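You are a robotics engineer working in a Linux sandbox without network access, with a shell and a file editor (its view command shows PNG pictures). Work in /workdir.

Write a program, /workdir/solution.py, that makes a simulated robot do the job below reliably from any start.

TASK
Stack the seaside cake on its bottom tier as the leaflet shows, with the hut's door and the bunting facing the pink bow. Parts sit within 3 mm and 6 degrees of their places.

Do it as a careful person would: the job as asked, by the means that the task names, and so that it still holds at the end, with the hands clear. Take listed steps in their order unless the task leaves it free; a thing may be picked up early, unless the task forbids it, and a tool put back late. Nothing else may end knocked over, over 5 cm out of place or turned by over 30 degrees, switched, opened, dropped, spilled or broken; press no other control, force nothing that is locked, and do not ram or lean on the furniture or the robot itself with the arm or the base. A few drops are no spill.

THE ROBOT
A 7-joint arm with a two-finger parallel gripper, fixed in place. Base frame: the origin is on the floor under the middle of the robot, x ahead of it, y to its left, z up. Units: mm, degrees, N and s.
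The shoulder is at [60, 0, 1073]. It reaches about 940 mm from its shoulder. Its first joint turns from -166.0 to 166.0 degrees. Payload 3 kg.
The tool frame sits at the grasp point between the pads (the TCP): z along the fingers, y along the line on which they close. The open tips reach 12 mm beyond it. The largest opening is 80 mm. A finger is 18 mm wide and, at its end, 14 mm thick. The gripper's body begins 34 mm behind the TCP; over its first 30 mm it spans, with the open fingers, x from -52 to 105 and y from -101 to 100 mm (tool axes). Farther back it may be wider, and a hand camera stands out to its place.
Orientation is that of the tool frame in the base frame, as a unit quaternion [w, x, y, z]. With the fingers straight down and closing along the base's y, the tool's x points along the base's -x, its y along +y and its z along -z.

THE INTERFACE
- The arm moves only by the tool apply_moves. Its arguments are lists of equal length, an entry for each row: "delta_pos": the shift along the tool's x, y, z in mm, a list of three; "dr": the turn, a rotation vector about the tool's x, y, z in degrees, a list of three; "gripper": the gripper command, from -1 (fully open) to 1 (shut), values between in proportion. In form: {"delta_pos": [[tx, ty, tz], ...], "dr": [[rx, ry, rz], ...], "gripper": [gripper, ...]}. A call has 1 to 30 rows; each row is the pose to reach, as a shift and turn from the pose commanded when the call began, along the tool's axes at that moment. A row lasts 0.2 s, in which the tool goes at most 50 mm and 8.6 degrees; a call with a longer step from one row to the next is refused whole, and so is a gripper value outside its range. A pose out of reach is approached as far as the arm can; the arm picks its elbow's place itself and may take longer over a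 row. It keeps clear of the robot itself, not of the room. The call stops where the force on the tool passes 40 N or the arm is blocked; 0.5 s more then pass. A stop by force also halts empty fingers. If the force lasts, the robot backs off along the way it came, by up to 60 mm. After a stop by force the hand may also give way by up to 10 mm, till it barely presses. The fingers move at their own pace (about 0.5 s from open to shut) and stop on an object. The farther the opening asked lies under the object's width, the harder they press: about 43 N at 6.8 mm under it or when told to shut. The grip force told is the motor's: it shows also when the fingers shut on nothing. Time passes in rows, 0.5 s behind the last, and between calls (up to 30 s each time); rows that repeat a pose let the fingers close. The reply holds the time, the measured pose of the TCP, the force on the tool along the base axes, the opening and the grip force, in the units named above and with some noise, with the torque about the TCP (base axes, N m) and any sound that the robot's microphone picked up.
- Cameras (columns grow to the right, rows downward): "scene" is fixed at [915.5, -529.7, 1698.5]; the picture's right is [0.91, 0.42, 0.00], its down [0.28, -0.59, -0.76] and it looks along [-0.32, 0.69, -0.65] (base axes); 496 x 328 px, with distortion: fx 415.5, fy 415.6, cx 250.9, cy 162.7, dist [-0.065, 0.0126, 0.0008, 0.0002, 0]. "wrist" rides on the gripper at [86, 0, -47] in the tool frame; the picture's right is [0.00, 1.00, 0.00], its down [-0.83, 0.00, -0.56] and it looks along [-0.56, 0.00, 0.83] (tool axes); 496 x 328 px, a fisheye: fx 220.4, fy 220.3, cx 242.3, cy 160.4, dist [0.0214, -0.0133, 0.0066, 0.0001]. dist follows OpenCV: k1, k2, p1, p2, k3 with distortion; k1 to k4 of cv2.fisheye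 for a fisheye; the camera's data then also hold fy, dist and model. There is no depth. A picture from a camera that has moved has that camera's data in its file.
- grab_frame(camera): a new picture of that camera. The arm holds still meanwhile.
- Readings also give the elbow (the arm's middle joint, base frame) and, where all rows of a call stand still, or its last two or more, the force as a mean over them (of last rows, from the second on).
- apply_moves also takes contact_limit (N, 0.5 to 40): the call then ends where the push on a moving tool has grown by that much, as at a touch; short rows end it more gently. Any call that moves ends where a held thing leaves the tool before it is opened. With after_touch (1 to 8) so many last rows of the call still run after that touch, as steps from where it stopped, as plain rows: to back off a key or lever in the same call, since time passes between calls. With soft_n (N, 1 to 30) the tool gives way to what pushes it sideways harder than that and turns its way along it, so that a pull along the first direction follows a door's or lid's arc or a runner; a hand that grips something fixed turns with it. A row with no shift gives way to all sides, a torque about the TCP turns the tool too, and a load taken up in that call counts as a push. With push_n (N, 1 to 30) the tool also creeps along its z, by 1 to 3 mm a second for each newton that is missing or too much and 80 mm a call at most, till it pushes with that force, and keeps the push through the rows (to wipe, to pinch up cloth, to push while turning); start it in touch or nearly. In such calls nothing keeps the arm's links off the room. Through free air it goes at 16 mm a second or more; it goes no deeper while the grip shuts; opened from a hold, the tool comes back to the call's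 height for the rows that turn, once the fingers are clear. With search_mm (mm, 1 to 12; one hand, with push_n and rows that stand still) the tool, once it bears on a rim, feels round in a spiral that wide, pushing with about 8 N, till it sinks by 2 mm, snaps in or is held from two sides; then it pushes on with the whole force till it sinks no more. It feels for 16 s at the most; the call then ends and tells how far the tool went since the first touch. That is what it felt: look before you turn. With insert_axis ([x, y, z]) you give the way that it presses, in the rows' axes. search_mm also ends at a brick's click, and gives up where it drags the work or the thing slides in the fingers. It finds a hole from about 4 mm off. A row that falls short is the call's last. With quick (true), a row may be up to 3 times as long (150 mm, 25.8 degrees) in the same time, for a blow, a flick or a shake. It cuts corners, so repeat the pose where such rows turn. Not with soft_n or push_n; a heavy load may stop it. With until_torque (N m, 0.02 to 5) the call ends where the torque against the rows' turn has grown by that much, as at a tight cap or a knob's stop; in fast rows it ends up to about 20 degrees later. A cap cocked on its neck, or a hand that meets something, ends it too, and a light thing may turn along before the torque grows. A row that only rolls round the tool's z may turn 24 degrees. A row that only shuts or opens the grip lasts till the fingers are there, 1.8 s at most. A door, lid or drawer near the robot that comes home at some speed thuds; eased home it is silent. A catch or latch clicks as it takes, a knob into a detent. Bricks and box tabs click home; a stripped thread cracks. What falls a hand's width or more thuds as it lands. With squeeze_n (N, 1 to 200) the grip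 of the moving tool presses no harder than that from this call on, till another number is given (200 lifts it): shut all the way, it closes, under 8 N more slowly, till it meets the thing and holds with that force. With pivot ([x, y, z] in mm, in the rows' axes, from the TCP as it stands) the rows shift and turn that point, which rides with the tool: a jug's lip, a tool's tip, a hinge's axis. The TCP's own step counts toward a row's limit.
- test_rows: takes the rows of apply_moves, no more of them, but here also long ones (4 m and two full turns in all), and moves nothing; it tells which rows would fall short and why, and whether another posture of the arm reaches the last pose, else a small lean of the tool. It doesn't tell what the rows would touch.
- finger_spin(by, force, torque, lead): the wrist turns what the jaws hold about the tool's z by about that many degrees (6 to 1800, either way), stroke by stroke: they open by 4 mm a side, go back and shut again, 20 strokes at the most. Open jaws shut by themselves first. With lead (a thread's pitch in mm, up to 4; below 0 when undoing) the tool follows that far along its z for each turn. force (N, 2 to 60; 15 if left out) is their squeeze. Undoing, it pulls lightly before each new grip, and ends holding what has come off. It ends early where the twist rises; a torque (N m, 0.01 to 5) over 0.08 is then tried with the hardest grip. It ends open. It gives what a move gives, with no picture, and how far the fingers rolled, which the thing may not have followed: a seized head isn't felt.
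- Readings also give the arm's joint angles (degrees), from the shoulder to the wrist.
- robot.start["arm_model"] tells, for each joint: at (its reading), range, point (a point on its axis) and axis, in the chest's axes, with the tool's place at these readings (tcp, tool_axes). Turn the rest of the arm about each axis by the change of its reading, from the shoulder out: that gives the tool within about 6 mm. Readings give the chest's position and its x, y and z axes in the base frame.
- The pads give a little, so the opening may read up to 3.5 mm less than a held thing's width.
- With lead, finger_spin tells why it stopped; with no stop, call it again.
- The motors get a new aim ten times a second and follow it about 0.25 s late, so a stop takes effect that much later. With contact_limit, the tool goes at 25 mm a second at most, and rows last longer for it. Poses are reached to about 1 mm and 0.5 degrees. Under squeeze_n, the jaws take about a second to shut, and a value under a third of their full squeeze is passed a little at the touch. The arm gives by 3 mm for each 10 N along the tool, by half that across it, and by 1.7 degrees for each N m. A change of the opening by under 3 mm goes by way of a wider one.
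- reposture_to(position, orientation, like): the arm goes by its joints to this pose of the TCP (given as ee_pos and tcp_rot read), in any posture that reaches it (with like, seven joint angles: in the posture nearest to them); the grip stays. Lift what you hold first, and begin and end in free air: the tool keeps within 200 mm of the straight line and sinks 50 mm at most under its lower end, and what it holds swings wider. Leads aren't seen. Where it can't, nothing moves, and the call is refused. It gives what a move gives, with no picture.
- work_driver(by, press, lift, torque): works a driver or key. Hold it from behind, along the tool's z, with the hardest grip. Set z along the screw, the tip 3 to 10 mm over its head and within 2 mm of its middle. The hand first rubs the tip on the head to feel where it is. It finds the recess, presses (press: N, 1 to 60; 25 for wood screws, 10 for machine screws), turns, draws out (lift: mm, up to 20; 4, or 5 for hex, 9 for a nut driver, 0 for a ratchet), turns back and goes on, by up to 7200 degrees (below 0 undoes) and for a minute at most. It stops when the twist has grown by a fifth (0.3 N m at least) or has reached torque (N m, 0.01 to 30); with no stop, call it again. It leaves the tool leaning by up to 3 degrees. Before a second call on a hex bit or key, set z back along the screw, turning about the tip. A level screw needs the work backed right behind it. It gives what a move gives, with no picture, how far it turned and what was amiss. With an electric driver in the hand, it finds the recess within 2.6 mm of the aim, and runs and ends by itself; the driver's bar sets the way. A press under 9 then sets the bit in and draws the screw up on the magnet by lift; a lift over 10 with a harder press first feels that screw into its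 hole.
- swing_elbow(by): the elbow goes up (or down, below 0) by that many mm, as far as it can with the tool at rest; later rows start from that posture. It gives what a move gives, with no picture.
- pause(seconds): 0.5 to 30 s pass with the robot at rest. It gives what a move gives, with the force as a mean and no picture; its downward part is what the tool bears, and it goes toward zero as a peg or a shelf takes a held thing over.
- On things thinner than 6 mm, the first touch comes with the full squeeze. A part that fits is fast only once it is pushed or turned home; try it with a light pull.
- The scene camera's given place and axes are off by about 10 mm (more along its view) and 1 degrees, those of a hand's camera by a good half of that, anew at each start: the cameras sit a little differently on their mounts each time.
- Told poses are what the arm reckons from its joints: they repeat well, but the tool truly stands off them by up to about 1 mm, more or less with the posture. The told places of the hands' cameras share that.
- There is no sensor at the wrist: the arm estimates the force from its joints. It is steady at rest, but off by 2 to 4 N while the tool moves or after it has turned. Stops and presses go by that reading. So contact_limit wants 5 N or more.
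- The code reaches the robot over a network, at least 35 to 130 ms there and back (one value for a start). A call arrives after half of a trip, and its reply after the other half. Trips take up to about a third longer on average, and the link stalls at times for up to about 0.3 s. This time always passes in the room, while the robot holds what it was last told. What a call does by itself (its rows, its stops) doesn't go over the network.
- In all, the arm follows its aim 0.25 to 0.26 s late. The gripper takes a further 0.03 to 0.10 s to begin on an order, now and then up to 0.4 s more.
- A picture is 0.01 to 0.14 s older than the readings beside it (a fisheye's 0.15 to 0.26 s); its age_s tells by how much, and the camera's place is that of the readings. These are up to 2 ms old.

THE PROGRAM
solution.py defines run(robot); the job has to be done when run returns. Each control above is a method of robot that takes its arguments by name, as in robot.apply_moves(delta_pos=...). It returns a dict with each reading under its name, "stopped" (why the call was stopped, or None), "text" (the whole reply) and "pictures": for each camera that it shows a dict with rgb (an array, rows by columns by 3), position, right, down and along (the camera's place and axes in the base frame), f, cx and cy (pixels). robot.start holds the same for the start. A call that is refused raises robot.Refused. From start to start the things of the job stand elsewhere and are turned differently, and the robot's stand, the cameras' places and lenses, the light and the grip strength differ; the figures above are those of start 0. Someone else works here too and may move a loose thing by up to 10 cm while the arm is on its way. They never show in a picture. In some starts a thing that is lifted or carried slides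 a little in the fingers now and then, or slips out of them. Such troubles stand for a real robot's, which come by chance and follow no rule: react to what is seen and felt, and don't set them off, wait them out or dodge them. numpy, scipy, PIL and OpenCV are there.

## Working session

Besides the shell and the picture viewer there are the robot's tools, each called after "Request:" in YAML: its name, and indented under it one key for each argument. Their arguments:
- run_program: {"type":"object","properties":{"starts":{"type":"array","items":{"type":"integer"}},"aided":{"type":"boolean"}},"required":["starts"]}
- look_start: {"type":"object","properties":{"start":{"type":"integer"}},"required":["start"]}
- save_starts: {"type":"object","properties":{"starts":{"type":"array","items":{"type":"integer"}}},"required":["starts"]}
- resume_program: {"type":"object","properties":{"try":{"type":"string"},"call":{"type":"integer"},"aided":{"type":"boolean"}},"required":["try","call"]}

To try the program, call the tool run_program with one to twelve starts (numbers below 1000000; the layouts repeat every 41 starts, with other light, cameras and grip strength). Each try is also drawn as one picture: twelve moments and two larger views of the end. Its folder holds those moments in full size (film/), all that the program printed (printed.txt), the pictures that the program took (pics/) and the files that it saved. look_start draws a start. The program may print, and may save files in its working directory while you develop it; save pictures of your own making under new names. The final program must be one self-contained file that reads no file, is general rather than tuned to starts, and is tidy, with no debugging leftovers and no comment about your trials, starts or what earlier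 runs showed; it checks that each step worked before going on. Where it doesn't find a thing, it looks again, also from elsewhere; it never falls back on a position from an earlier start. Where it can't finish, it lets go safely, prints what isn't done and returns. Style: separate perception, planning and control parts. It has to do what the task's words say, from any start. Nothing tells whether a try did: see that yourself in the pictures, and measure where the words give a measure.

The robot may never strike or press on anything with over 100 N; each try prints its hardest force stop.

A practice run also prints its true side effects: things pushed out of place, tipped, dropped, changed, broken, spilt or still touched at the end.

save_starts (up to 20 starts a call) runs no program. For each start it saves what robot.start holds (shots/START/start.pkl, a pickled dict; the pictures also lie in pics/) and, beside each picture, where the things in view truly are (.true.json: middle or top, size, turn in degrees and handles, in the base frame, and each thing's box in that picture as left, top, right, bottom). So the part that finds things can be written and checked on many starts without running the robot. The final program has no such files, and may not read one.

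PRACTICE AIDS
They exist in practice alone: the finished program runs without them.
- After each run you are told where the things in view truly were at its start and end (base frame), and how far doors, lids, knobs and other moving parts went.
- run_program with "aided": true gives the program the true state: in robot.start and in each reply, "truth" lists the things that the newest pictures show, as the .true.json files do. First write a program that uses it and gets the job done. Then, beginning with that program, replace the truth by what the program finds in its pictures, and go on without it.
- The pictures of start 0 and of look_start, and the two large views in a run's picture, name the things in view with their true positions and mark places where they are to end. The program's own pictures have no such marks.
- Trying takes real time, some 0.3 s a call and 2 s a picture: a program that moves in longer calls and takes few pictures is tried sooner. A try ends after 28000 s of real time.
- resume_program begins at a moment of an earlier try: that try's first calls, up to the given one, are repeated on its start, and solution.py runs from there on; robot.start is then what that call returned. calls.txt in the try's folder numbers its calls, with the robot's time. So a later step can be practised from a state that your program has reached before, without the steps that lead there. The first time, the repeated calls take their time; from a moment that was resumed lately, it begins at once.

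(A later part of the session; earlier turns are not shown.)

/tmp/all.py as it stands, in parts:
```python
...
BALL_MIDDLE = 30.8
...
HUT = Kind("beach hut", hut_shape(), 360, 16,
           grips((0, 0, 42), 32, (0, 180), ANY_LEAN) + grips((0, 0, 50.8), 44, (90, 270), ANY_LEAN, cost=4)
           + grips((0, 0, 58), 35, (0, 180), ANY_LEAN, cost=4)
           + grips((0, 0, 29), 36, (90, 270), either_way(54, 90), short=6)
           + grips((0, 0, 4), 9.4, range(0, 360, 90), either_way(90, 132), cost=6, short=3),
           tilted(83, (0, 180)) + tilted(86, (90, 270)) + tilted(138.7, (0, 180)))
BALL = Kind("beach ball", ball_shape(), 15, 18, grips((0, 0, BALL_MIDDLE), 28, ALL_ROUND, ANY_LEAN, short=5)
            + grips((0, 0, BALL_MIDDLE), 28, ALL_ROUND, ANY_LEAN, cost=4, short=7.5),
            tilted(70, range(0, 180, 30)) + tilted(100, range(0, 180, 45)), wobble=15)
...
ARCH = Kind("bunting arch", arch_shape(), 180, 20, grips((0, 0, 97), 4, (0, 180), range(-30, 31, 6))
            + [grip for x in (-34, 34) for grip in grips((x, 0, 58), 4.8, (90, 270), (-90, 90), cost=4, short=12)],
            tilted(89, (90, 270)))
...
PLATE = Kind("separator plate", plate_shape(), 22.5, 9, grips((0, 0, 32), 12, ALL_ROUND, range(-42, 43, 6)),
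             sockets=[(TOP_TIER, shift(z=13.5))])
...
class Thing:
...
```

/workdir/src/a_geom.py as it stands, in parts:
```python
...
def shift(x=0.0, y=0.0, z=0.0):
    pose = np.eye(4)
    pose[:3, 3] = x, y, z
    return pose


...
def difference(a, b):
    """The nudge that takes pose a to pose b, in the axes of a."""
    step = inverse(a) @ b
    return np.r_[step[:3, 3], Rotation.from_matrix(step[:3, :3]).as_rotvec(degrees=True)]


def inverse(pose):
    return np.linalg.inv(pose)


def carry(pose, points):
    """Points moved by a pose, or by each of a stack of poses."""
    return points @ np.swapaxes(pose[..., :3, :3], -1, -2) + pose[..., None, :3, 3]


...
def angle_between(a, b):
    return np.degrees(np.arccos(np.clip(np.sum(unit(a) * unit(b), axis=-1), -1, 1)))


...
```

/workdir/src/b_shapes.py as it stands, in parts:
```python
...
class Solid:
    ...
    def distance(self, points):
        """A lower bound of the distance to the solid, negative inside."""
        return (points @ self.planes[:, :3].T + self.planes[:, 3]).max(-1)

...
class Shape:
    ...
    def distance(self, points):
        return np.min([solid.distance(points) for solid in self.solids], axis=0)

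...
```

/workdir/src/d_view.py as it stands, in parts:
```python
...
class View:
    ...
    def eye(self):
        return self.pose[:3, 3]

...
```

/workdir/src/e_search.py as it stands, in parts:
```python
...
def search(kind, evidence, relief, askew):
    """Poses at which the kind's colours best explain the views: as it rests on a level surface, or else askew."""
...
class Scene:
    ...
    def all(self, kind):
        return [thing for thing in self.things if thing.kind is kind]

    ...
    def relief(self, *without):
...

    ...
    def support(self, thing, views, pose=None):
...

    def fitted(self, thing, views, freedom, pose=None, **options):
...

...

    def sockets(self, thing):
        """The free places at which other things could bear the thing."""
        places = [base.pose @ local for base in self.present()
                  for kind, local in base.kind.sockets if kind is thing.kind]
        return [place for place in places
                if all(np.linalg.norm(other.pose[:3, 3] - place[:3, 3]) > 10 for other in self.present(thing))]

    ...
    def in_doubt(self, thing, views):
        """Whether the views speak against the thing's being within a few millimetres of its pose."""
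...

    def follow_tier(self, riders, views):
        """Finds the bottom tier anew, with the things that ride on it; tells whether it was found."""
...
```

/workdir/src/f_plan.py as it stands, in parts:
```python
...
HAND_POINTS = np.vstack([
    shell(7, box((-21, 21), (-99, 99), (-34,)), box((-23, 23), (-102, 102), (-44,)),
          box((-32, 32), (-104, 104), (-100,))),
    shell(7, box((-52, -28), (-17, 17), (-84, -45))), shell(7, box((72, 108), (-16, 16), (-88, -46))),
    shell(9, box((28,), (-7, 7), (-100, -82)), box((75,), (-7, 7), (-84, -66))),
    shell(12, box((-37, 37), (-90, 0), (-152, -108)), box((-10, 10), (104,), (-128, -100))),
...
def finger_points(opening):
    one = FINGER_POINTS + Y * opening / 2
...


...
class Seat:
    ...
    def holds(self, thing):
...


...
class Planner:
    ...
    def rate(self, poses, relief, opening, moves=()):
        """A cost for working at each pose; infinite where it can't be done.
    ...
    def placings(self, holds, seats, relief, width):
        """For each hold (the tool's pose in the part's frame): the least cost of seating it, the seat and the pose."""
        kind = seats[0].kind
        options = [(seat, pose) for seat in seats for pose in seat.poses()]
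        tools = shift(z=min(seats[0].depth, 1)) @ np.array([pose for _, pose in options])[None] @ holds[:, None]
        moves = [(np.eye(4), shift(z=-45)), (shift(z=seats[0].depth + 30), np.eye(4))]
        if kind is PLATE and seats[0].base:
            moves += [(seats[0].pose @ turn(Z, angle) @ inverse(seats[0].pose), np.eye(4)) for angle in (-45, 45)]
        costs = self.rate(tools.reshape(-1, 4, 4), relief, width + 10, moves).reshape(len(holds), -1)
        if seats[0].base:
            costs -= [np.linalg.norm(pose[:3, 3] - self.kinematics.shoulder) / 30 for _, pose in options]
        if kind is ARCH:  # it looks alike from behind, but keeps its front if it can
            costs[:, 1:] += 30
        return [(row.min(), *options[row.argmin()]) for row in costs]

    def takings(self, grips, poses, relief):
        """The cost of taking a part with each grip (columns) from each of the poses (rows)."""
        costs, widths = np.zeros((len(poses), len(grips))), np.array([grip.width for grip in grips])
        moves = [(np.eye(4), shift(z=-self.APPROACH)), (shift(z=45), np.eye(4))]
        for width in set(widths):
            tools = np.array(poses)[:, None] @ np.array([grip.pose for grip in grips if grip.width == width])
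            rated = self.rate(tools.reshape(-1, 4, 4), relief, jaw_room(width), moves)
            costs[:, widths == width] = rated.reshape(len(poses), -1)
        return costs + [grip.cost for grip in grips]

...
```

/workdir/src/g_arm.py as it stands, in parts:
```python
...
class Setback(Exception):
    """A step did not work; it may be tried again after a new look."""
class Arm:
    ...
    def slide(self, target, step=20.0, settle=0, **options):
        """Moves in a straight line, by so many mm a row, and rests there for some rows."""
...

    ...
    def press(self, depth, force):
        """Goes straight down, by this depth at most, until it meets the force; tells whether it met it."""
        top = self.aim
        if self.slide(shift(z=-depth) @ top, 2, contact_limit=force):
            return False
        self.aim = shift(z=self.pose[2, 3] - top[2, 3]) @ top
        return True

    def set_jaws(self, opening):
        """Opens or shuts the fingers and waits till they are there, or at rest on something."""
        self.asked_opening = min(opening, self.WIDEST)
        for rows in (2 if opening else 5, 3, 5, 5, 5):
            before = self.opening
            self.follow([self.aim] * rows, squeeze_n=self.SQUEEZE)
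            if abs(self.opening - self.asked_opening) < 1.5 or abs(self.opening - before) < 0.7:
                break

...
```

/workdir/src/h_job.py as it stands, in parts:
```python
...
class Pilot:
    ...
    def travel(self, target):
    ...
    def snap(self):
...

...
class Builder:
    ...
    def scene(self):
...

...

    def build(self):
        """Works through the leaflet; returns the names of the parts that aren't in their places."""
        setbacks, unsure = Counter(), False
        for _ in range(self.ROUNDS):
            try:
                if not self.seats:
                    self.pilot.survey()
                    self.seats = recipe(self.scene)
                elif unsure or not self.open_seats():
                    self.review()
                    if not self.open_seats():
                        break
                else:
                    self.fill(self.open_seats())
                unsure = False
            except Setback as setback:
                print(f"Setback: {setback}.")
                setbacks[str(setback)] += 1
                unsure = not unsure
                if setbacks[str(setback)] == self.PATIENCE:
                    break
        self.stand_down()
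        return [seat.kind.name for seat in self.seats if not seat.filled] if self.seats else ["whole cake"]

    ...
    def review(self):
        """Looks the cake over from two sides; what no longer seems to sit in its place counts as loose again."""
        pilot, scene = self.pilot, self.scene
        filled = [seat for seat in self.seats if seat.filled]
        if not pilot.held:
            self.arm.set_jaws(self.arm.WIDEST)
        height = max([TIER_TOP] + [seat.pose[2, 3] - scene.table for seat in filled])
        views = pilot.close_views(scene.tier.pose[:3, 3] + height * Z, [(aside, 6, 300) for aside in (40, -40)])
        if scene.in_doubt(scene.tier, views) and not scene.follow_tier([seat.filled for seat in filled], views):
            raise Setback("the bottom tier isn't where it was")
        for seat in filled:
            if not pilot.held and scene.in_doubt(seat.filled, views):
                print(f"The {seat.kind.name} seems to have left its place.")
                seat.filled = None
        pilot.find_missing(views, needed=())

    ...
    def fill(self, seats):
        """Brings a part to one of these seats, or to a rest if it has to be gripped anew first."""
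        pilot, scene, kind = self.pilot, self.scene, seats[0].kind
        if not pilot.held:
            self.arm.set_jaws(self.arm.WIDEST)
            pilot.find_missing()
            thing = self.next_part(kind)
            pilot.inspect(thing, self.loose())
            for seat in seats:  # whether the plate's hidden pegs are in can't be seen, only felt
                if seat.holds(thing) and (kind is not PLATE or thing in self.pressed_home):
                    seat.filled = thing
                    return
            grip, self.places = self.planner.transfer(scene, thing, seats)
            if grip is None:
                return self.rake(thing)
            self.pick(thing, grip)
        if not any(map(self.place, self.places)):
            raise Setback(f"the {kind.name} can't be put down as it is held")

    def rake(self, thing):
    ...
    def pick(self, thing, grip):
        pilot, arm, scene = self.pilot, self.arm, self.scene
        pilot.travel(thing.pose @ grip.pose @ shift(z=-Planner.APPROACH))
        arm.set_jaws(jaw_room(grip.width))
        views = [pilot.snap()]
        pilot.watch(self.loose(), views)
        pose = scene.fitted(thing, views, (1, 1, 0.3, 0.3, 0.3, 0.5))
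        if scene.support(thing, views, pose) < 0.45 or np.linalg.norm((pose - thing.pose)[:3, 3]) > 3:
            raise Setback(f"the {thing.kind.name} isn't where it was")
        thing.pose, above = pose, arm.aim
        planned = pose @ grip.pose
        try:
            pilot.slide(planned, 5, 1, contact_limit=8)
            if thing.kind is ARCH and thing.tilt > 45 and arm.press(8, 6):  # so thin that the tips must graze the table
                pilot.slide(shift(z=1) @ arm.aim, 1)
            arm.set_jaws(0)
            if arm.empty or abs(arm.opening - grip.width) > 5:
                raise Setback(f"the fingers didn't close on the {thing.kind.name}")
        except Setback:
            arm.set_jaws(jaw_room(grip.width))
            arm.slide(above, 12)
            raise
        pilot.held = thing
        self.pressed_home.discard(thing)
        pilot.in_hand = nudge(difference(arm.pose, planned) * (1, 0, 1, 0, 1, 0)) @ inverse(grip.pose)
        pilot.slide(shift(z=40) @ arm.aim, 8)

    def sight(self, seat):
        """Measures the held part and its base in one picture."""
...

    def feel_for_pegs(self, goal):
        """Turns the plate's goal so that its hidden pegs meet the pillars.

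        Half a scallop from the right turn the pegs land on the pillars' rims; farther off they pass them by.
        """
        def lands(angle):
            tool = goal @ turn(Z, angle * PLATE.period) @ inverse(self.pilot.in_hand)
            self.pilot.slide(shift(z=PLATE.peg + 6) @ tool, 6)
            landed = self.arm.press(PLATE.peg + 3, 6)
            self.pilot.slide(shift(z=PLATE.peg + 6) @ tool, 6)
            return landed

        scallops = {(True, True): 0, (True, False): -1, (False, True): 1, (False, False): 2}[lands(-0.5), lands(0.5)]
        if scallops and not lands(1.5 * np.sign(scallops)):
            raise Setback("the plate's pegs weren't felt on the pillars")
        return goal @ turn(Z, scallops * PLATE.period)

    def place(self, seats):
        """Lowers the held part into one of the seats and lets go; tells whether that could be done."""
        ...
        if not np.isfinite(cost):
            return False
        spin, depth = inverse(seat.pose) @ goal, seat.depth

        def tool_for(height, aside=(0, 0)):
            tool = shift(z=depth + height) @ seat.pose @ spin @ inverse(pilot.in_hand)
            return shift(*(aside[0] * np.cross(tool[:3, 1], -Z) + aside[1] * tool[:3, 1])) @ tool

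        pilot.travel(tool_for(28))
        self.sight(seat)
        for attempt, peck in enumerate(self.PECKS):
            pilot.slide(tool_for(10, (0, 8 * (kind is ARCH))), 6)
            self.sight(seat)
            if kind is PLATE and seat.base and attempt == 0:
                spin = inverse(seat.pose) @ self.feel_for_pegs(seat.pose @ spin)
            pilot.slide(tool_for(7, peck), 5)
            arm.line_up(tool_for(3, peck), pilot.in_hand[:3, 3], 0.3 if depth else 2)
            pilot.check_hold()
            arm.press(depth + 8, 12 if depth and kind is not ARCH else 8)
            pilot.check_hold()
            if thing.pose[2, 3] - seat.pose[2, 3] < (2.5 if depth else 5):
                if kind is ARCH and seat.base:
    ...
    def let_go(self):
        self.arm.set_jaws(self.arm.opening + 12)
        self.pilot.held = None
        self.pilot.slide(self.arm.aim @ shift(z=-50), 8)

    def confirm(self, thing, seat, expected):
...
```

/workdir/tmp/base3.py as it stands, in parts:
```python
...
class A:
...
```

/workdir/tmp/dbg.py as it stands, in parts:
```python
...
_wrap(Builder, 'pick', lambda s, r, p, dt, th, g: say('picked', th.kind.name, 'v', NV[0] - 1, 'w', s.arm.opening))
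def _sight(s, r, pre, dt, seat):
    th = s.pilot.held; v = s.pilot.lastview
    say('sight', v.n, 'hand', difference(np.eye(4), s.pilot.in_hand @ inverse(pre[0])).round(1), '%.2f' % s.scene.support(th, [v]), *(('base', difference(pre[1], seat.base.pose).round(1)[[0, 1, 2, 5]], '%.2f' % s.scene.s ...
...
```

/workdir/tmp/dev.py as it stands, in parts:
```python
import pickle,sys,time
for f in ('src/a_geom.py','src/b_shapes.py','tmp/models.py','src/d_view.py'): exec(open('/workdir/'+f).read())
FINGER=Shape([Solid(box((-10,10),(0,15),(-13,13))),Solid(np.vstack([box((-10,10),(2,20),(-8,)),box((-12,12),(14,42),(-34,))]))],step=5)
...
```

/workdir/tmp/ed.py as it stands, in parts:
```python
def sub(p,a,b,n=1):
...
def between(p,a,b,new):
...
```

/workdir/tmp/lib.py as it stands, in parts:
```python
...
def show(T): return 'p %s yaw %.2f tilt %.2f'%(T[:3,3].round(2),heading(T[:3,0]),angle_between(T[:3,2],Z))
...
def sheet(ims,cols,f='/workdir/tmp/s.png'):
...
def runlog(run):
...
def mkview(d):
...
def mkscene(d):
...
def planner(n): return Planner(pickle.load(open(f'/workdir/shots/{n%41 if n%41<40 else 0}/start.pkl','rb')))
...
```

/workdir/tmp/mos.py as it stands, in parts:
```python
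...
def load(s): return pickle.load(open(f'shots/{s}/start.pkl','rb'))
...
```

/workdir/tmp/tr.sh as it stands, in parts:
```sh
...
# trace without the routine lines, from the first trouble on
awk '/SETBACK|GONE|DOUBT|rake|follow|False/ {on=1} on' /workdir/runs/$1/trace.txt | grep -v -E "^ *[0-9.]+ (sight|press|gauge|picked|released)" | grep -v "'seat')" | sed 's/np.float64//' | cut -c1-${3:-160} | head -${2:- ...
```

```bash
cd /workdir; awk '/transfer separator/ {on=1} on' runs/034_start311/trace.txt | sed 's/np.float64//' | cut -c1-150 | head -34;  awk '/transfer top/ {on=1} on' runs/024_start159/trace.txt | sed 's/np.float64//' | cut -c1-140 | head -12
```

```text
 422.0 transfer separator plate ((0.0), 12, 'lean 0/0', 'seat') 9.8s
 448.1 picked separator plate v 46 w 11.5
 451.9    follow stopped in row 10: the held thing left the tool; the commanded pose is {} [415.8, 529.2, 912.9] w 0.3
 451.9 SETBACK the separator plate slipped out of the fingers v 46
 465.8 locate separator plate [47, 48] True p[378.7 565.7 740.7] y134.8 t0.0 0.79 ERR [ 0.7 -0.3  1.2] y0 t0 4.3s
 480.1 locate separator plate [49, 50] True p[378.  565.6 740.7] y-22.9 t0.0 0.75 ERR [-0.  -0.4  1.2] y0 t0 3.7s
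 480.1 transfer separator plate ((0.0), 12, 'lean 0/0', 'seat') 6.2s
 501.1 picked separator plate v 51 w 11.5
 506.4 sight 52 hand [ 0.3  0.1  0.1 -0.1  0.1  0.1] 0.60 base [ 0. -0.  0.  0.] 0.81 w 11.5 ERR [-0.6  0.5  0.2] y-0 t0
 508.8 sight 53 hand [ 0.4  0.3 -0.2  0.1 -0.8  0.6] 0.53 base [ 0. -0.  0.  0.] 0.81 w 11.5 ERR [-1.   0.3  0.3] y-1 t0
 512.0 press 12 6 True went 6.2 side [ 0.2 -0.3] [-0.7, -0.7, -0.8]
 516.3 press 12 6 False went 12.6 side [0.  0.4] [0.6, -0.3, -0.1]
 521.4 press 12 6 True went 6.3 side [0.3 0.2] [-0.7, 0.4, 0.8]
 528.5 press 17 12 False went 13.9 side [0.1 0.6] [-2.3, -1.6, 5.7]
 533.4 released separator plate v 54 [-0.1 -0.4 -0.  -0.   0.  45.5] 0.64 ERR [-0.8  0.4  1.4] y1 t0
 544.7 locate top tier [55, 56] True p[731.8 259.2 740.6] y3.7 t0.0 0.82 ERR [-0.2  0.2  0.6] y-0 t0 8.0s
 544.7 transfer top tier ((0.0), 21.5, 'lean 0/0', 'seat') 4.9s
 570.0 picked top tier v 57 w 22.1
 577.8 sight 58 hand [-1.1  0.8 -0.9  1.2  0.  -2.4] 0.31 base [ 0.7  0.5  0.  -0.1] 0.78 w 21.1 ERR [-0.8 -0.3  7.7] y-2 t0
 580.5 sight 59 hand [-0.9 -0.4 -0.7 -0.8  0.8 -0.6] 0.43 base [-0.  -0.4  0.   0. ] 0.79 w 21.1 ERR [-0.5  0.3  8.7] y-1 t1
 594.6 press 41.5 12 True went 29.4 side [0.5 1.2] [-0.8, -0.8, -0.3]
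 598.3 sight 60 hand [-0.6 -0.3 -0.2 -0.1  0.8  0.4] 0.43 base [ 0.3  0.1 -0.  -0. ] 0.79 w 21.1 ERR [0.5 0.9 8.8] y-2 t0
 606.6 press 41.5 12 True went 28.8 side [0.  0.5] [0.0, 0.5, -1.0]
 610.2 sight 61 hand [-0.  -0.3 -0.2 -0.2  0.6 -1.7] 0.42 base [ 0.3 -0.3  0.  -0.3] 0.77 w 21.1 ERR [0.3 1.  8.7] y-0 t0
 618.3 press 41.5 12 True went 28.3 side [-0.1  1. ] [-1.9, -0.3, 1.5]
 622.0 sight 62 hand [-0.2 -0.3 -0.   0.   0.3  0.6] 0.42 base [ 0.2 -0.5 -0.   0.1] 0.77 w 21.1 ERR [-0.1  0.5  8.2] y-1 t0
 636.3 press 41.5 12 True went 28.5 side [0.6 0.5] [0.1, 0.9, -0.4]
 640.0 sight 63 hand [-0.3  0.3  0.  -0.2  0.6  1.2] 0.42 base [-0.2  0.   0.  -0. ] 0.76 w 21.1 ERR [0.5 0.5 8.3] y-2 t0
 649.3 press 41.5 12 True went 28.9 side [0.2 0.1] [0.7, 0.4, 0.0]
 653.0 sight 64 hand [ 0.1 -0.   0.1 -0.1  0.7 -0.8] 0.41 base [-0.1 -0.4 -0.   0. ] 0.76 w 21.1 ERR [0.1 1.3 9. ] y-3 t0
 667.2 press 41.5 12 True went 29.8 side [0.9 0.9] [-0.7, 0.3, -0.7]
 670.9 sight 65 hand [-0.4 -0.2 -0.2 -0.3  0.9 -1.8] 0.41 base [ 0.1  0.2 -0.   0.1] 0.75 w 21.1 ERR [0.6 1.  8.4] y-1 t0
 677.9 press 41.5 12 True went 29.3 side [0.6 0. ] [0.9, 1.1, 1.1]
 681.6 sight 66 hand [ 0.4  0.1 -0.2 -0.2  0.2 -3. ] 0.39 base [ 0.2 -0.  -0.  -0.2] 0.75 w 21.1 ERR [0.2 0.5 8.8] y1 t0
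 510.9 transfer top tier ((5.5), 21.5, 'lean 30/30', 'seat') 4.2s
 534.9 picked top tier v 57 w 21.4
 542.1 SETBACK the separator plate isn't where it was v 58
 552.9 GONE separator plate [59, 60] ERR [0.5 1.2 1.1] y-0 t0
 552.9 DOUBT separator plate [59, 60] ERR [0.5 1.2 1.1] y-0 t0
 559.2 SETBACK the separator plate isn't where it was v 61
 569.4 DOUBT beach ball [62, 63] ERR [0.  0.2 0.8] y-1 t0
 569.4 GONE cake pillar [62, 63] ERR [-0.1  0.1  1.1] y-1 t0
 569.4 DOUBT cake pillar [62, 63] ERR [-0.1  0.1  1.1] y-1 t0
 575.4 sight 64 hand [-0.5  0.3 -0.4  0.   2.3 -0.1] 0.85 base [ 0.4 -0.1  0.   0. ] 0.45 w 21.2 ERR [0.1 0.4 0.8] y0 t3
 578.0 sight 65 hand [ 0.1 -0.2  0.1 -0.1 -0.2  0.1] 0.84 base [-0.1 -0.   0.  -0.1] 0.54 w 21.2 ERR [-0.4  0.6  0.8] y0 t0
 585.1 press 41.5 12 False went 36.9 side [0.3 0.6] [-2.9, 0.2, 9.4]
```

```bash
cd /workdir; cat > tmp/v12.py <<'EOF'
exec(open('/workdir/tmp/lib.py').read())
ims=[]
for run,a,b in (('034_start301',19,20),('034_start304',36,37)):
    L=runlog(run); sc=mkscene(L[a]); ball=sc.all(BALL)[0]; hut=sc.all(HUT)[0]
    T=L[b]['tool']@shift(z=50); print(run,'tool',show(T),'closing',T[:3,1].round(2),'z',T[:3,2].round(2),'w',L[b]['w'],'tier',show(sc.tier.pose))
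    print('  in tier frame',(inverse(sc.tier.pose)@T)[:3].round(2).tolist())
    for back in (0,10,25,50):
        U=T@shift(z=-back); print('  ',back,[('%.1f'%t.kind.shape.distance(carry(inverse(t.pose)@U,P)).min()) for t in (hut,sc.tier) for P in (finger_points(L[b]['w']),HAND_POINTS)])
    ims+=[L[i]['p']['rgb'][:,:,::-1] for i in (a,b)]
sheet(ims,2)
EOF
OMP_NUM_THREADS=1 python3 tmp/v12.py
```

```text
034_start301 tool p [184.24 537.64 830.79] yaw -61.08 tilt 117.66 closing [-0.6  -0.77  0.23] z [-0.76  0.45 -0.46] w 38.5 tier p [192.08 609.72 739.95] yaw -100.38 tilt 0.02
  in tier frame [[0.4, 0.86, -0.31, 72.35], [0.33, -0.45, -0.83, 5.28], [-0.85, 0.23, -0.46, 90.82]]
   0 ['17.0', '21.8', '-10.2', '-9.9']
   10 ['20.0', '27.5', '-5.5', '-2.1']
   25 ['24.6', '39.2', '1.4', '12.5']
   50 ['28.1', '57.0', '13.0', '36.7']
034_start304 tool p [583.51 268.64 822.92] yaw -78.70 tilt 113.18 closing [-0.99 -0.14 -0.02] z [-0.12  0.91 -0.39] w 37.7 tier p [528.93 314.05 740.39] yaw -38.28 tilt 0.02
  in tier frame [[0.3, -0.69, -0.66, 70.96], [-0.26, -0.73, 0.64, -1.8], [-0.92, -0.02, -0.39, 82.54]]
   0 ['19.8', '28.3', '-11.2', '2.3']
   10 ['26.4', '32.4', '-7.3', '12.2']
   25 ['36.3', '43.1', '-1.3', '26.6']
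   50 ['43.4', '57.5', '10.1', '50.9']
```

View /workdir/tmp/s.png

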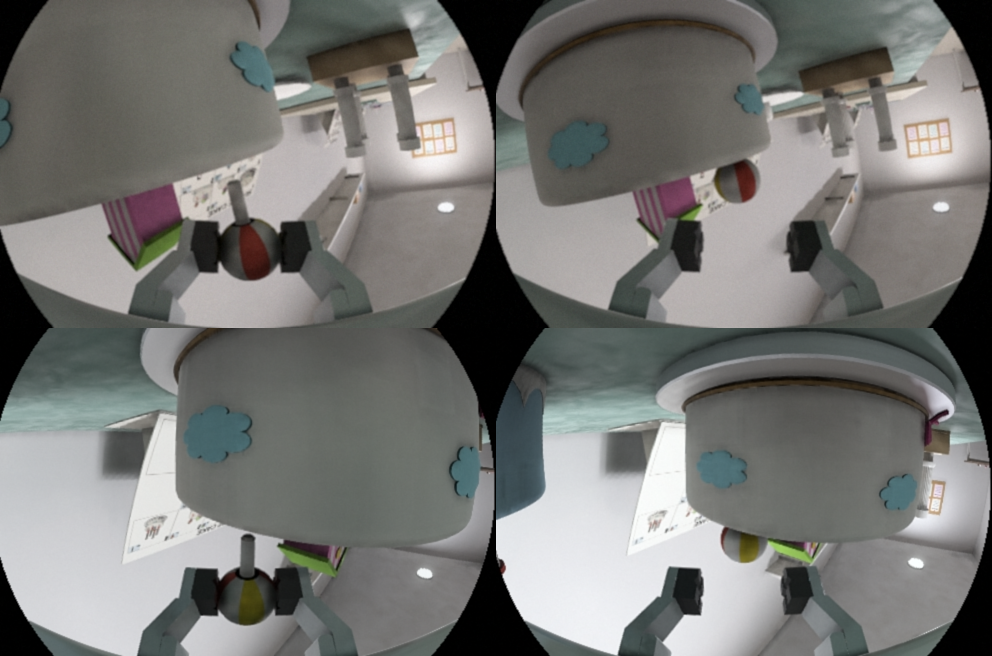

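```bash
cd /workdir; cat > tmp/v12.py <<'EOF'
exec(open('/workdir/tmp/lib.py').read())
for run,I in (('034_start301',(18,19,20)),('034_start304',(22,23,30,36,37))):
    L=runlog(run)
    for i in I:
        sc=mkscene(L[i]); ball=sc.all(BALL)[0]; T=L[i]['tool']
        print(run[9:],i,'t%.0f'%L[i]['t'],(inverse(sc.tier.pose)@T)[:3,3].round(1),'lean %.0f'%angle_between(T[:3,2],-Z),'ball in tool',carry(inverse(T)@ball.pose,np.array([[0,0,BALL_MIDDLE]])).round(1),[ (t['centre'],t['tilt']) for t in L[i]['truth'] if t['name']=='beach ball'])
EOF
OMP_NUM_THREADS=1 python3 tmp/v12.py; grep -n -A8 "^[0-9]* 33[0-9]\.[0-9] s" runs/034_start304/calls.txt | head -8
```

```text
301 18 t166 [ 70.7   4.6 141.2] lean 65 ball in tool [[0.1 0.  5.3]] [([180.0, 544.0, 875.0], 14)]
301 19 t168 [ 72.2   6.1 118.3] lean 62 ball in tool [[-5.7  0.6  4.8]] [([181.0, 542.0, 851.0], 3)]
301 20 t182 [ 87.9  47.5 114. ] lean 62 ball in tool [[-5.8  0.5 53.3]] [([184.0, 545.0, 824.0], 0)]
304 22 t195 [ 70.5  -2.3 142.2] lean 40 ball in tool [[-0.1  0.   5.1]] [([582.0, 270.0, 871.0], 2)]
304 23 t197 [ 72.1  -2.6 123.9] lean 41 ball in tool [[-1.   1.   4.6]] [([583.0, 268.0, 852.0], 0)]
304 30 t259 [ 73.3  -3.7 117.5] lean 54 ball in tool [[-4.3  0.4  3.8]] [([584.0, 268.0, 849.0], 6)]
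304 36 t320 [ 73.6  -3.3 116.2] lean 64 ball in tool [[-5.   0.6  3.5]] [([585.0, 270.0, 850.0], 5)]
304 37 t338 [104.4 -33.5 102.3] lean 67 ball in tool [[-7.2 -0.2 51.7]] [([583.0, 265.0, 824.0], 0)]
235:235 332.8 s apply_moves
236:236 334.8 s apply_moves
237:237 336.8 s apply_moves
238:238 337.6 s apply_moves
239:239 337.6 s grab_frame
240:240 338.9 s apply_moves
241-241 342.1 s apply_moves
242-242 343.1 s reposture_to
```

```bash
cd /workdir; cat > tmp/st.py <<'EOF'
import glob,re,sys
from collections import defaultdict
R=defaultdict(list)
for f in sorted(glob.glob('/workdir/runs/*/trace.txt')):
    run=f.split('/')[-2]
    if run[:3]<sys.argv[1]: continue
    cur=None
    for l in open(f):
        m=re.search(r"transfer (.*?) \(np.float64\((.*?)\), .*'lean (\d+)/(\d+)', '(.*?)'",l)
        if m: cur=[run[4:].replace('start',''),int(m[4]),m[5]=='seat',0]; R[m[1]].append(cur)
        elif cur and ' press ' in l and not re.search(r'press (12|8) 6 ',l): cur[3]+=1
for k,v in R.items():
    v=[c for c in v if c[3] and c[0]!='300']
    print(k,len(v),'first try',sum(c[3]==1 for c in v),'| others:',' '.join('%s:L%d%s:%d'%(c[0],c[1],'' if c[2] else 'park',c[3]) for c in v if c[3]>1 or not c[2]))
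    if k in('beach ball','beach hut'): print('   leant ok:',' '.join('L%d'%c[1] for c in v if c[3]==1 and c[1]>25 and c[2]))
EOF
python3 tmp/st.py 015
```

```text
beach hut 40 first try 39 | others: 135:L54park:1 143:L90park:1 143:L60park:1 144:L30:4 153:L78park:1 80:L72park:1
   leant ok: L30 L30 L36 L30 L42 L30
beach ball 40 first try 39 | others: 144:L71park:1 210:L89park:1 304:L40:14
   leant ok: L52 L58 L64 L64 L34 L65 L65
cake pillar 139 first try 137 | others: 135:L0:11 41:L0:2
separator plate 37 first try 37 | others: 
top tier 37 first try 36 | others: 154:L36park:1 311:L0:16
bunting arch 34 first try 30 | others: 144:L0:2 215:L0:2 230:L0:4 303:L0:2
```

```bash
cd /workdir; cp -r src tmp/src_034; cat > tmp/e1.py <<'EOF'
exec(open('/workdir/tmp/ed.py').read())
d,e,f,g,h='src/d_view.py','src/e_search.py','src/f_plan.py','src/g_arm.py','src/h_job.py'
sub(e,'''    def sockets(self, thing):''','''    def in_fingers(self, thing, view):
        """The pose of a held thing; it is taken to have slid only where that fits the view clearly better."""
        def score(pose):
            return self.support(thing, [view], pose)

        near = self.fitted(thing, [view], (0.6, 0.8, 0.4, 1, 1, 1.5), frame=view.tool)
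        starts = [(0, (12, 8, 5, 3))] + [(rise, (3,)) for rise in (-15, -10, -5, 5) if score(near) < 0.7]
        far = max((self.fitted(thing, [view], (5, 1, 5, 2, 6, 4), shift(z=rise) @ thing.pose, frame=view.tool,
                               blurs=(*wide, 2, 1.5, 1, 0.7)) for rise, wide in starts), key=score)
        return far if score(far) > score(near) + 0.08 else near

    def remeasure(self, base, riders, views):
        """Corrects a base's place by a little, if the views bear that out; the things that ride on it go along."""
        blurs = (4, 2.5, 1.5, 1, 0.7) if base is self.tier else (1.5, 1, 0.7)
        pose = self.fitted(base, views, (1, 1, 0.05, 0.02, 0.02, 0.5), blurs=blurs)
        if self.support(base, views, pose) > self.support(base, views) - 0.03:
            motion = pose @ inverse(base.pose)
            for thing in [base, *riders]:
                thing.pose = motion @ thing.pose

    def sockets(self, thing):''')
sub(f,'''    def takings(self, grips''','''    def still_serves(self, tool, planned, relief, width):
        """Whether the hand has room to let go at a pose that was corrected after it had been planned."""
        slight = (np.abs(difference(planned, tool)) < (2, 2, 2, 3, 3, 3)).all()
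        return slight or np.isfinite(self.rate(tool[None], relief, width + 10, [(np.eye(4), shift(z=-45))])[0])

    def takings(self, grips''')
between(g,'        top = self.aim\n','    def set_jaws','''        top = self.aim
        met = not self.slide(shift(z=-depth) @ top, 2, contact_limit=force)
        self.aim = shift(z=self.pose[2, 3] - top[2, 3]) @ top
        return met

''')
sub(h,'''    def build(self):''','''    def riders(self, base):
        return [seat.filled for seat in self.seats if seat.filled and seat.pose[2, 3] > base.pose[2, 3] + 5]

    def build(self):''')
sub(h,'''        if scene.in_doubt(scene.tier, views) and not scene.follow_tier([seat.filled for seat in filled], views):''',
'''        scene.remeasure(scene.tier, self.riders(scene.tier), views)
        if scene.in_doubt(scene.tier, views) and not scene.follow_tier(self.riders(scene.tier), views):''')
sub(h,'''        if not any(map(self.place, self.places)):
            raise Setback(f"the {kind.name} can't be put down as it is held")
''','''        if not self.place(self.places[0]):
            put_down = any(map(self.place, self.places[1:]))
            raise Setback(f"the {kind.name} {'had to be put back' if put_down else 'cannot be put down as it is held'}")
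''')
between(h,'        views = [pilot.snap()]\n        tool = views[0].tool','    def feel_for_pegs','''        view = pilot.snap()
        thing.pose = scene.in_fingers(thing, view)
        pilot.in_hand = inverse(view.tool) @ thing.pose
        if seat.base and thing.kind is not PLATE:
            scene.remeasure(seat.base, self.riders(seat.base), [view])
            if max(scene.support(seat.base, [view]), scene.support(scene.tier, [view])) < 0.35:
                raise Setback(f"the {seat.base.kind.name} isn't where it was")

''')
sub(h,'''        pilot.travel(tool_for(28))
        self.sight(seat)
        for attempt, peck in enumerate(self.PECKS):
            pilot.slide(tool_for(10, (0, 8 * (kind is ARCH))), 6)
            self.sight(seat)
''','''        def look_from(height, aside=(0, 0)):
            pilot.slide(tool_for(height, aside), 6)
            self.sight(seat)
            if not self.planner.still_serves(tool_for(1 - depth), planned, pilot.relief(), arm.opening):
                pilot.slide(shift(z=20) @ arm.aim, 6)
                raise Setback(f"the {kind.name} has shifted in the fingers")

        planned = tool_for(1 - depth)
        pilot.travel(tool_for(28))
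        look_from(28)
        for attempt, peck in enumerate(self.PECKS):
            look_from(10, (0, 8 * (kind is ARCH)))
''')
sub(h,'''        self.pilot.held = None
        self.pilot.slide(self.arm.aim @ shift(z=-50), 8)''','''        self.pilot.held = None
        self.pilot.slide(shift(z=3) @ self.arm.aim, 3)
        self.pilot.slide(self.arm.aim @ shift(z=-47), 8)''')
EOF
python3 tmp/e1.py; ./mk.sh; cat > tmp/v13.py <<'EOF'
import sys; A=sys.argv[1:]; exec(open('/workdir/tmp/lib.py').read())
import os
n=0
for run in sorted(r for r in os.listdir('runs') if r[:3] in ('024','030','033','034') and os.path.exists(f'runs/{r}/views.pkl'))[int(A[0])::2]:
    L=[]; f=open(f'runs/{run}/views.pkl','rb')
    try:
        while len(L)<72: L.append(pickle.load(f))
    except EOFError: pass
    for i,d in enumerate(L):
        if not d['held']: continue
        sc=mkscene(d); th=sc.things[d['held']]; v=mkview(d); n+=1
        near=sc.fitted(th,[v],(0.6,0.8,0.4,1,1,1.5),frame=v.tool); s0=sc.support(th,[v],near)
        if s0>=0.7: continue
        far=sc.fitted(th,[v],(5,1,5,2,6,4),frame=v.tool,blurs=(12,8,5,3,2,1.5,1,.7)); old=far if sc.support(th,[v],far)>s0+.08 else near
        new=sc.in_fingers(th,v)
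        if np.abs(difference(near,new)).max()>0.01:
            tr=min([t for t in d['truth'] if t['name']==th.kind.name],key=lambda t:np.linalg.norm(th.middle-t['centre']),default=None)
            err=lambda p:(Thing(th.kind,p).middle-tr['centre']).round(1) if tr else None
            print(run[9:],i,th.kind.name[-6:],'near %.2f'%s0,err(near),'new %.2f'%sc.support(th,[v],new),err(new),'(as old)' if np.abs(difference(old,new)).max()<0.5 else 'CHANGED',flush=True)
print(n)
EOF
export OMP_NUM_THREADS=1; (python3 tmp/v13.py 0 > tmp/o0.txt &  python3 tmp/v13.py 1 > tmp/o1.txt; wait); cat tmp/o0.txt tmp/o1.txt | grep -v "^311 6[1-9]"
```

```text
2021 /workdir/solution.py
159 58 p tier near 0.48 [-0.3  1.1  3.9] new 0.85 [-0.5  0.3  0.5] (as old)
209 53 p tier near 0.20 [0.2 0.2 7.2] new 0.83 [0.2 0.2 0.2] (as old)
215 58 p tier near 0.22 [ 0.9 -0.1  3.3] new 0.86 [ 0.1  0.2 -0.1] (as old)
301 18 h ball near 0.43 [ 0.2 -2.7 -0.3] new 0.77 [-1.2 -0.7  1. ] (as old)
311 58 p tier near 0.31 [-0.8 -0.3  7.7] new 0.83 [-0.4 -0.4  0.5] CHANGED
311 59 p tier near 0.43 [-0.5  0.3  8.7] new 0.83 [-0.8 -0.3  0.8] CHANGED
311 60 p tier near 0.43 [0.5 0.9 8.8] new 0.83 [0.3 0.3 0.9] CHANGED
311 70 p tier near 0.43 [0.4 0.5 8.6] new 0.82 [-0.  -0.1  0.8] CHANGED
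311 71 p tier near 0.39 [0.6 2.4 7.7] new 0.82 [-0.6  0.7  0.9] CHANGED
352
213 53 p tier near 0.19 [ 0.5 -0.9  3.9] new 0.86 [ 0.7 -0.3  0.3] CHANGED
213 54 p tier near 0.38 [-0.3 -0.5  1.8] new 0.85 [ 0.1 -0.   0.2] (as old)
167 54 p tier near 0.63 [ 0.9 -1.   0.1] new 0.72 [ 0.6 -0.4 -0.1] (as old)
304 11 ch hut near 0.65 [-0.9  0.2  1. ] new 0.77 [-0.2 -0.3  0.8] CHANGED
304 12 ch hut near 0.60 [-1.1  0.8  0.7] new 0.74 [-0.3  0.1  0.3] CHANGED
336
```

```bash
cd /workdir; grep -n -B3 -A8 "arm was stopped" runs/034_start311/trace.txt | sed 's/np.float64//' | cut -c1-220; sed -i 's/^def _sight(s, r, pre, dt, seat):/def _sight(s, r, pre, dt, seat):/' tmp/dbg.py
```

```text
109- 798.1 sight 75 hand [ 5.4 -1.   2.9 -1.9  1.2 -4.3] 0.63 w 21.3 ERR [-1.  -0.   0.5] y4 t0
110- 802.1 press 8.1 12 False went 3.1 side [0.5 0.5] [-0.8, 0.8, 6.6]
111- 805.1    follow None {'out of reach, approached as far as the arm can': 'row 2 (row 2: the arm is stretched; short by 8.0 mm and 0.0 degrees)'} [737.8, 259.2, 829.5] w 33.3
112: 805.1 SETBACK the arm was stopped: None v 75
113- 831.2 locate top tier [78, 79] True p[733.3 259.6 740.6] y-0.6 t0.0 0.83 ERR [0.3 0.6 0.6] y0 t0 3.8s
114- 831.2 transfer top tier ((0.0), 21.5, 'lean 0/0', 'seat') 2.0s
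115- 843.9 GONE top tier [80] ERR [  1.3 -93.4   0.6] y-5 t0
116- 843.9 locate top tier [80] True p[731.4 353.6 740.7] y3.9 t0.0 0.87 ERR [-0.6  0.6  0.7] y-0 t0 1.7s
117- 843.9 SETBACK the top tier isn't where it was v 80
118- 870.1 locate top tier [83, 84] True p[731.4 353.6 740.6] y3.5 t0.0 0.83 ERR [-0.6  0.6  0.6] y-0 t0 3.8s
119- 870.1 transfer top tier ((0.0), 21.5, 'lean 0/0', 'seat') 1.5s
120- 890.9 picked top tier v 85 w 21.4
```

```bash
cd /workdir; cat > tmp/v14.py <<'EOF'
exec(open('/workdir/tmp/lib.py').read())
import os
for run in sorted(r for r in os.listdir('runs') if r[:3]>='020' and os.path.exists(f'runs/{r}/views.pkl')):
    L=[]; f=open(f'runs/{run}/views.pkl','rb')
    try:
        while len(L)<45: L.append(pickle.load(f))
    except EOFError: pass
    for name in ('beach hut','beach ball'):
        H=[d for d in L if d['held'] and d['scene']['things'][d['held']][0]==name]
        if len(H)>1 and abs(H[1]['tool'][2,0])>0.4:
            d=H[1]; th=mkscene(d).things[d['held']]; tr=[t for t in d['truth'] or [] if t['name']==name]
            print(run,name,len(H),'x_z %.2f'%d['tool'][2,0],tr and ((th.middle-tr[0]['centre']).round(1),tr[0]['tilt']))
EOF
OMP_NUM_THREADS=1 python3 tmp/v14.py
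```

```text
021_start66 beach hut 2 x_z -0.50 (array([-0.1, -0.4,  1.5]), 1)
022_start102 beach hut 2 x_z 0.67 (array([-0.5,  0.7,  0.5]), 0)
022_start110 beach hut 2 x_z 0.50 (array([-0.4, -0.2,  0.1]), 0)
022_start113 beach hut 2 x_z 0.50 (array([-0.4, -0.6,  0.3]), 0)
022_start89 beach ball 2 x_z 0.90 (array([ 0.3, -0.4,  0.5]), 0)
023_start135 beach hut 4 x_z -0.81 (array([-0.4, -0. ,  0.4]), 1)
024_start144 beach hut 5 x_z -0.50 (array([-1.2,  0.8,  0.2]), 1)
024_start144 beach ball 4 x_z 0.94 (array([0.1, 0.8, 0.9]), 1)
024_start149 beach hut 2 x_z 0.41 (array([-0.5, -0.6, -0. ]), 1)
024_start151 beach hut 2 x_z 0.50 (array([-0.2, -0.1,  0.6]), 0)
024_start153 beach hut 4 x_z 0.98 (array([ 2.7, -0.5,  1.1]), 0)
024_start153 beach ball 2 x_z -0.89 (array([ 0.9, -0.7,  2. ]), 0)
024_start154 beach hut 2 x_z 0.50 (array([-0.1,  0.2,  0.8]), 0)
024_start80 beach hut 4 x_z -0.95 (array([-0.6,  0.3,  0.2]), 0)
024_start96 beach ball 2 x_z -0.84 (array([ 0.2, -0.7,  1.9]), 2)
033_start230 beach hut 2 x_z -0.58 (array([-1.2,  0.1,  0.3]), 1)
034_start301 beach ball 4 x_z -0.86 (array([-1.4, -0.1,  1.7]), 3)
034_start304 beach ball 17 x_z -0.66 (array([-1.4,  1. ,  1.4]), 0)
034_start305 beach hut 2 x_z -0.50 (array([-0.5,  0.7,  1.7]), 1)
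034_start307 beach hut 2 x_z 0.66 (array([-0.3, -0.4,  1.2]), 1)
034_start308 beach hut 2 x_z -0.49 (array([-0.4,  1. ,  1.7]), 1)
034_start308 beach ball 2 x_z 0.90 (array([0.4, 1.3, 1.3]), 1)
```

```bash
cd /workdir; cat > tmp/e1.py <<'EOF'
exec(open('/workdir/tmp/ed.py').read())
d,e,f,g,h='src/d_view.py','src/e_search.py','src/f_plan.py','src/g_arm.py','src/h_job.py'
sub(f,'''/ 30 for _, pose in options]
''','''/ 30 for _, pose in options]
            costs += 7 * np.maximum(-holds[:, 2, :1] - 0.3, 0)  # a camera under the hand can't look into the hole
''')
EOF
python3 tmp/e1.py; ./mk.sh; sed -n '/    def place(self/,/    def lean_inwards/p' src/h_job.py
```

```text
2022 /workdir/solution.py
    def place(self, seats):
        """Lowers the held part into one of the seats and lets go; tells whether that could be done."""
        pilot, arm, thing = self.pilot, self.arm, self.pilot.held
        kind = thing.kind
        (cost, seat, goal), = self.planner.placings(inverse(pilot.in_hand)[None], seats, pilot.relief(), arm.opening)
        if not np.isfinite(cost):
            return False
        spin, depth = inverse(seat.pose) @ goal, seat.depth

        def tool_for(height, aside=(0, 0)):
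            tool = shift(z=depth + height) @ seat.pose @ spin @ inverse(pilot.in_hand)
            return shift(*(aside[0] * np.cross(tool[:3, 1], -Z) + aside[1] * tool[:3, 1])) @ tool

        def look_from(height, aside=(0, 0)):
            pilot.slide(tool_for(height, aside), 6)
            self.sight(seat)
            if not self.planner.still_serves(tool_for(1 - depth), planned, pilot.relief(), arm.opening):
                pilot.slide(shift(z=20) @ arm.aim, 6)
                raise Setback(f"the {kind.name} has shifted in the fingers")

        planned = tool_for(1 - depth)
        pilot.travel(tool_for(28))
        look_from(28)
        for attempt, peck in enumerate(self.PECKS):
            look_from(10, (0, 8 * (kind is ARCH)))
            if kind is PLATE and seat.base and attempt == 0:
                spin = inverse(seat.pose) @ self.feel_for_pegs(seat.pose @ spin)
            pilot.slide(tool_for(7, peck), 5)
            arm.line_up(tool_for(3, peck), pilot.in_hand[:3, 3], 0.3 if depth else 2)
            pilot.check_hold()
            arm.press(depth + 8, 12 if depth and kind is not ARCH else 8)
            pilot.check_hold()
            if thing.pose[2, 3] - seat.pose[2, 3] < (2.5 if depth else 5):
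                if kind is ARCH and seat.base:
                    self.lean_inwards(seat)
                self.let_go()
                if seat.base:
                    self.pressed_home.add(thing)
                    self.confirm(thing, seat, seat.pose @ spin)
                return True
            pilot.slide(shift(z=seat.pose[2, 3] + depth + 8 - thing.pose[2, 3]) @ arm.aim, 5)
        return False

    def lean_inwards(self, seat):
```

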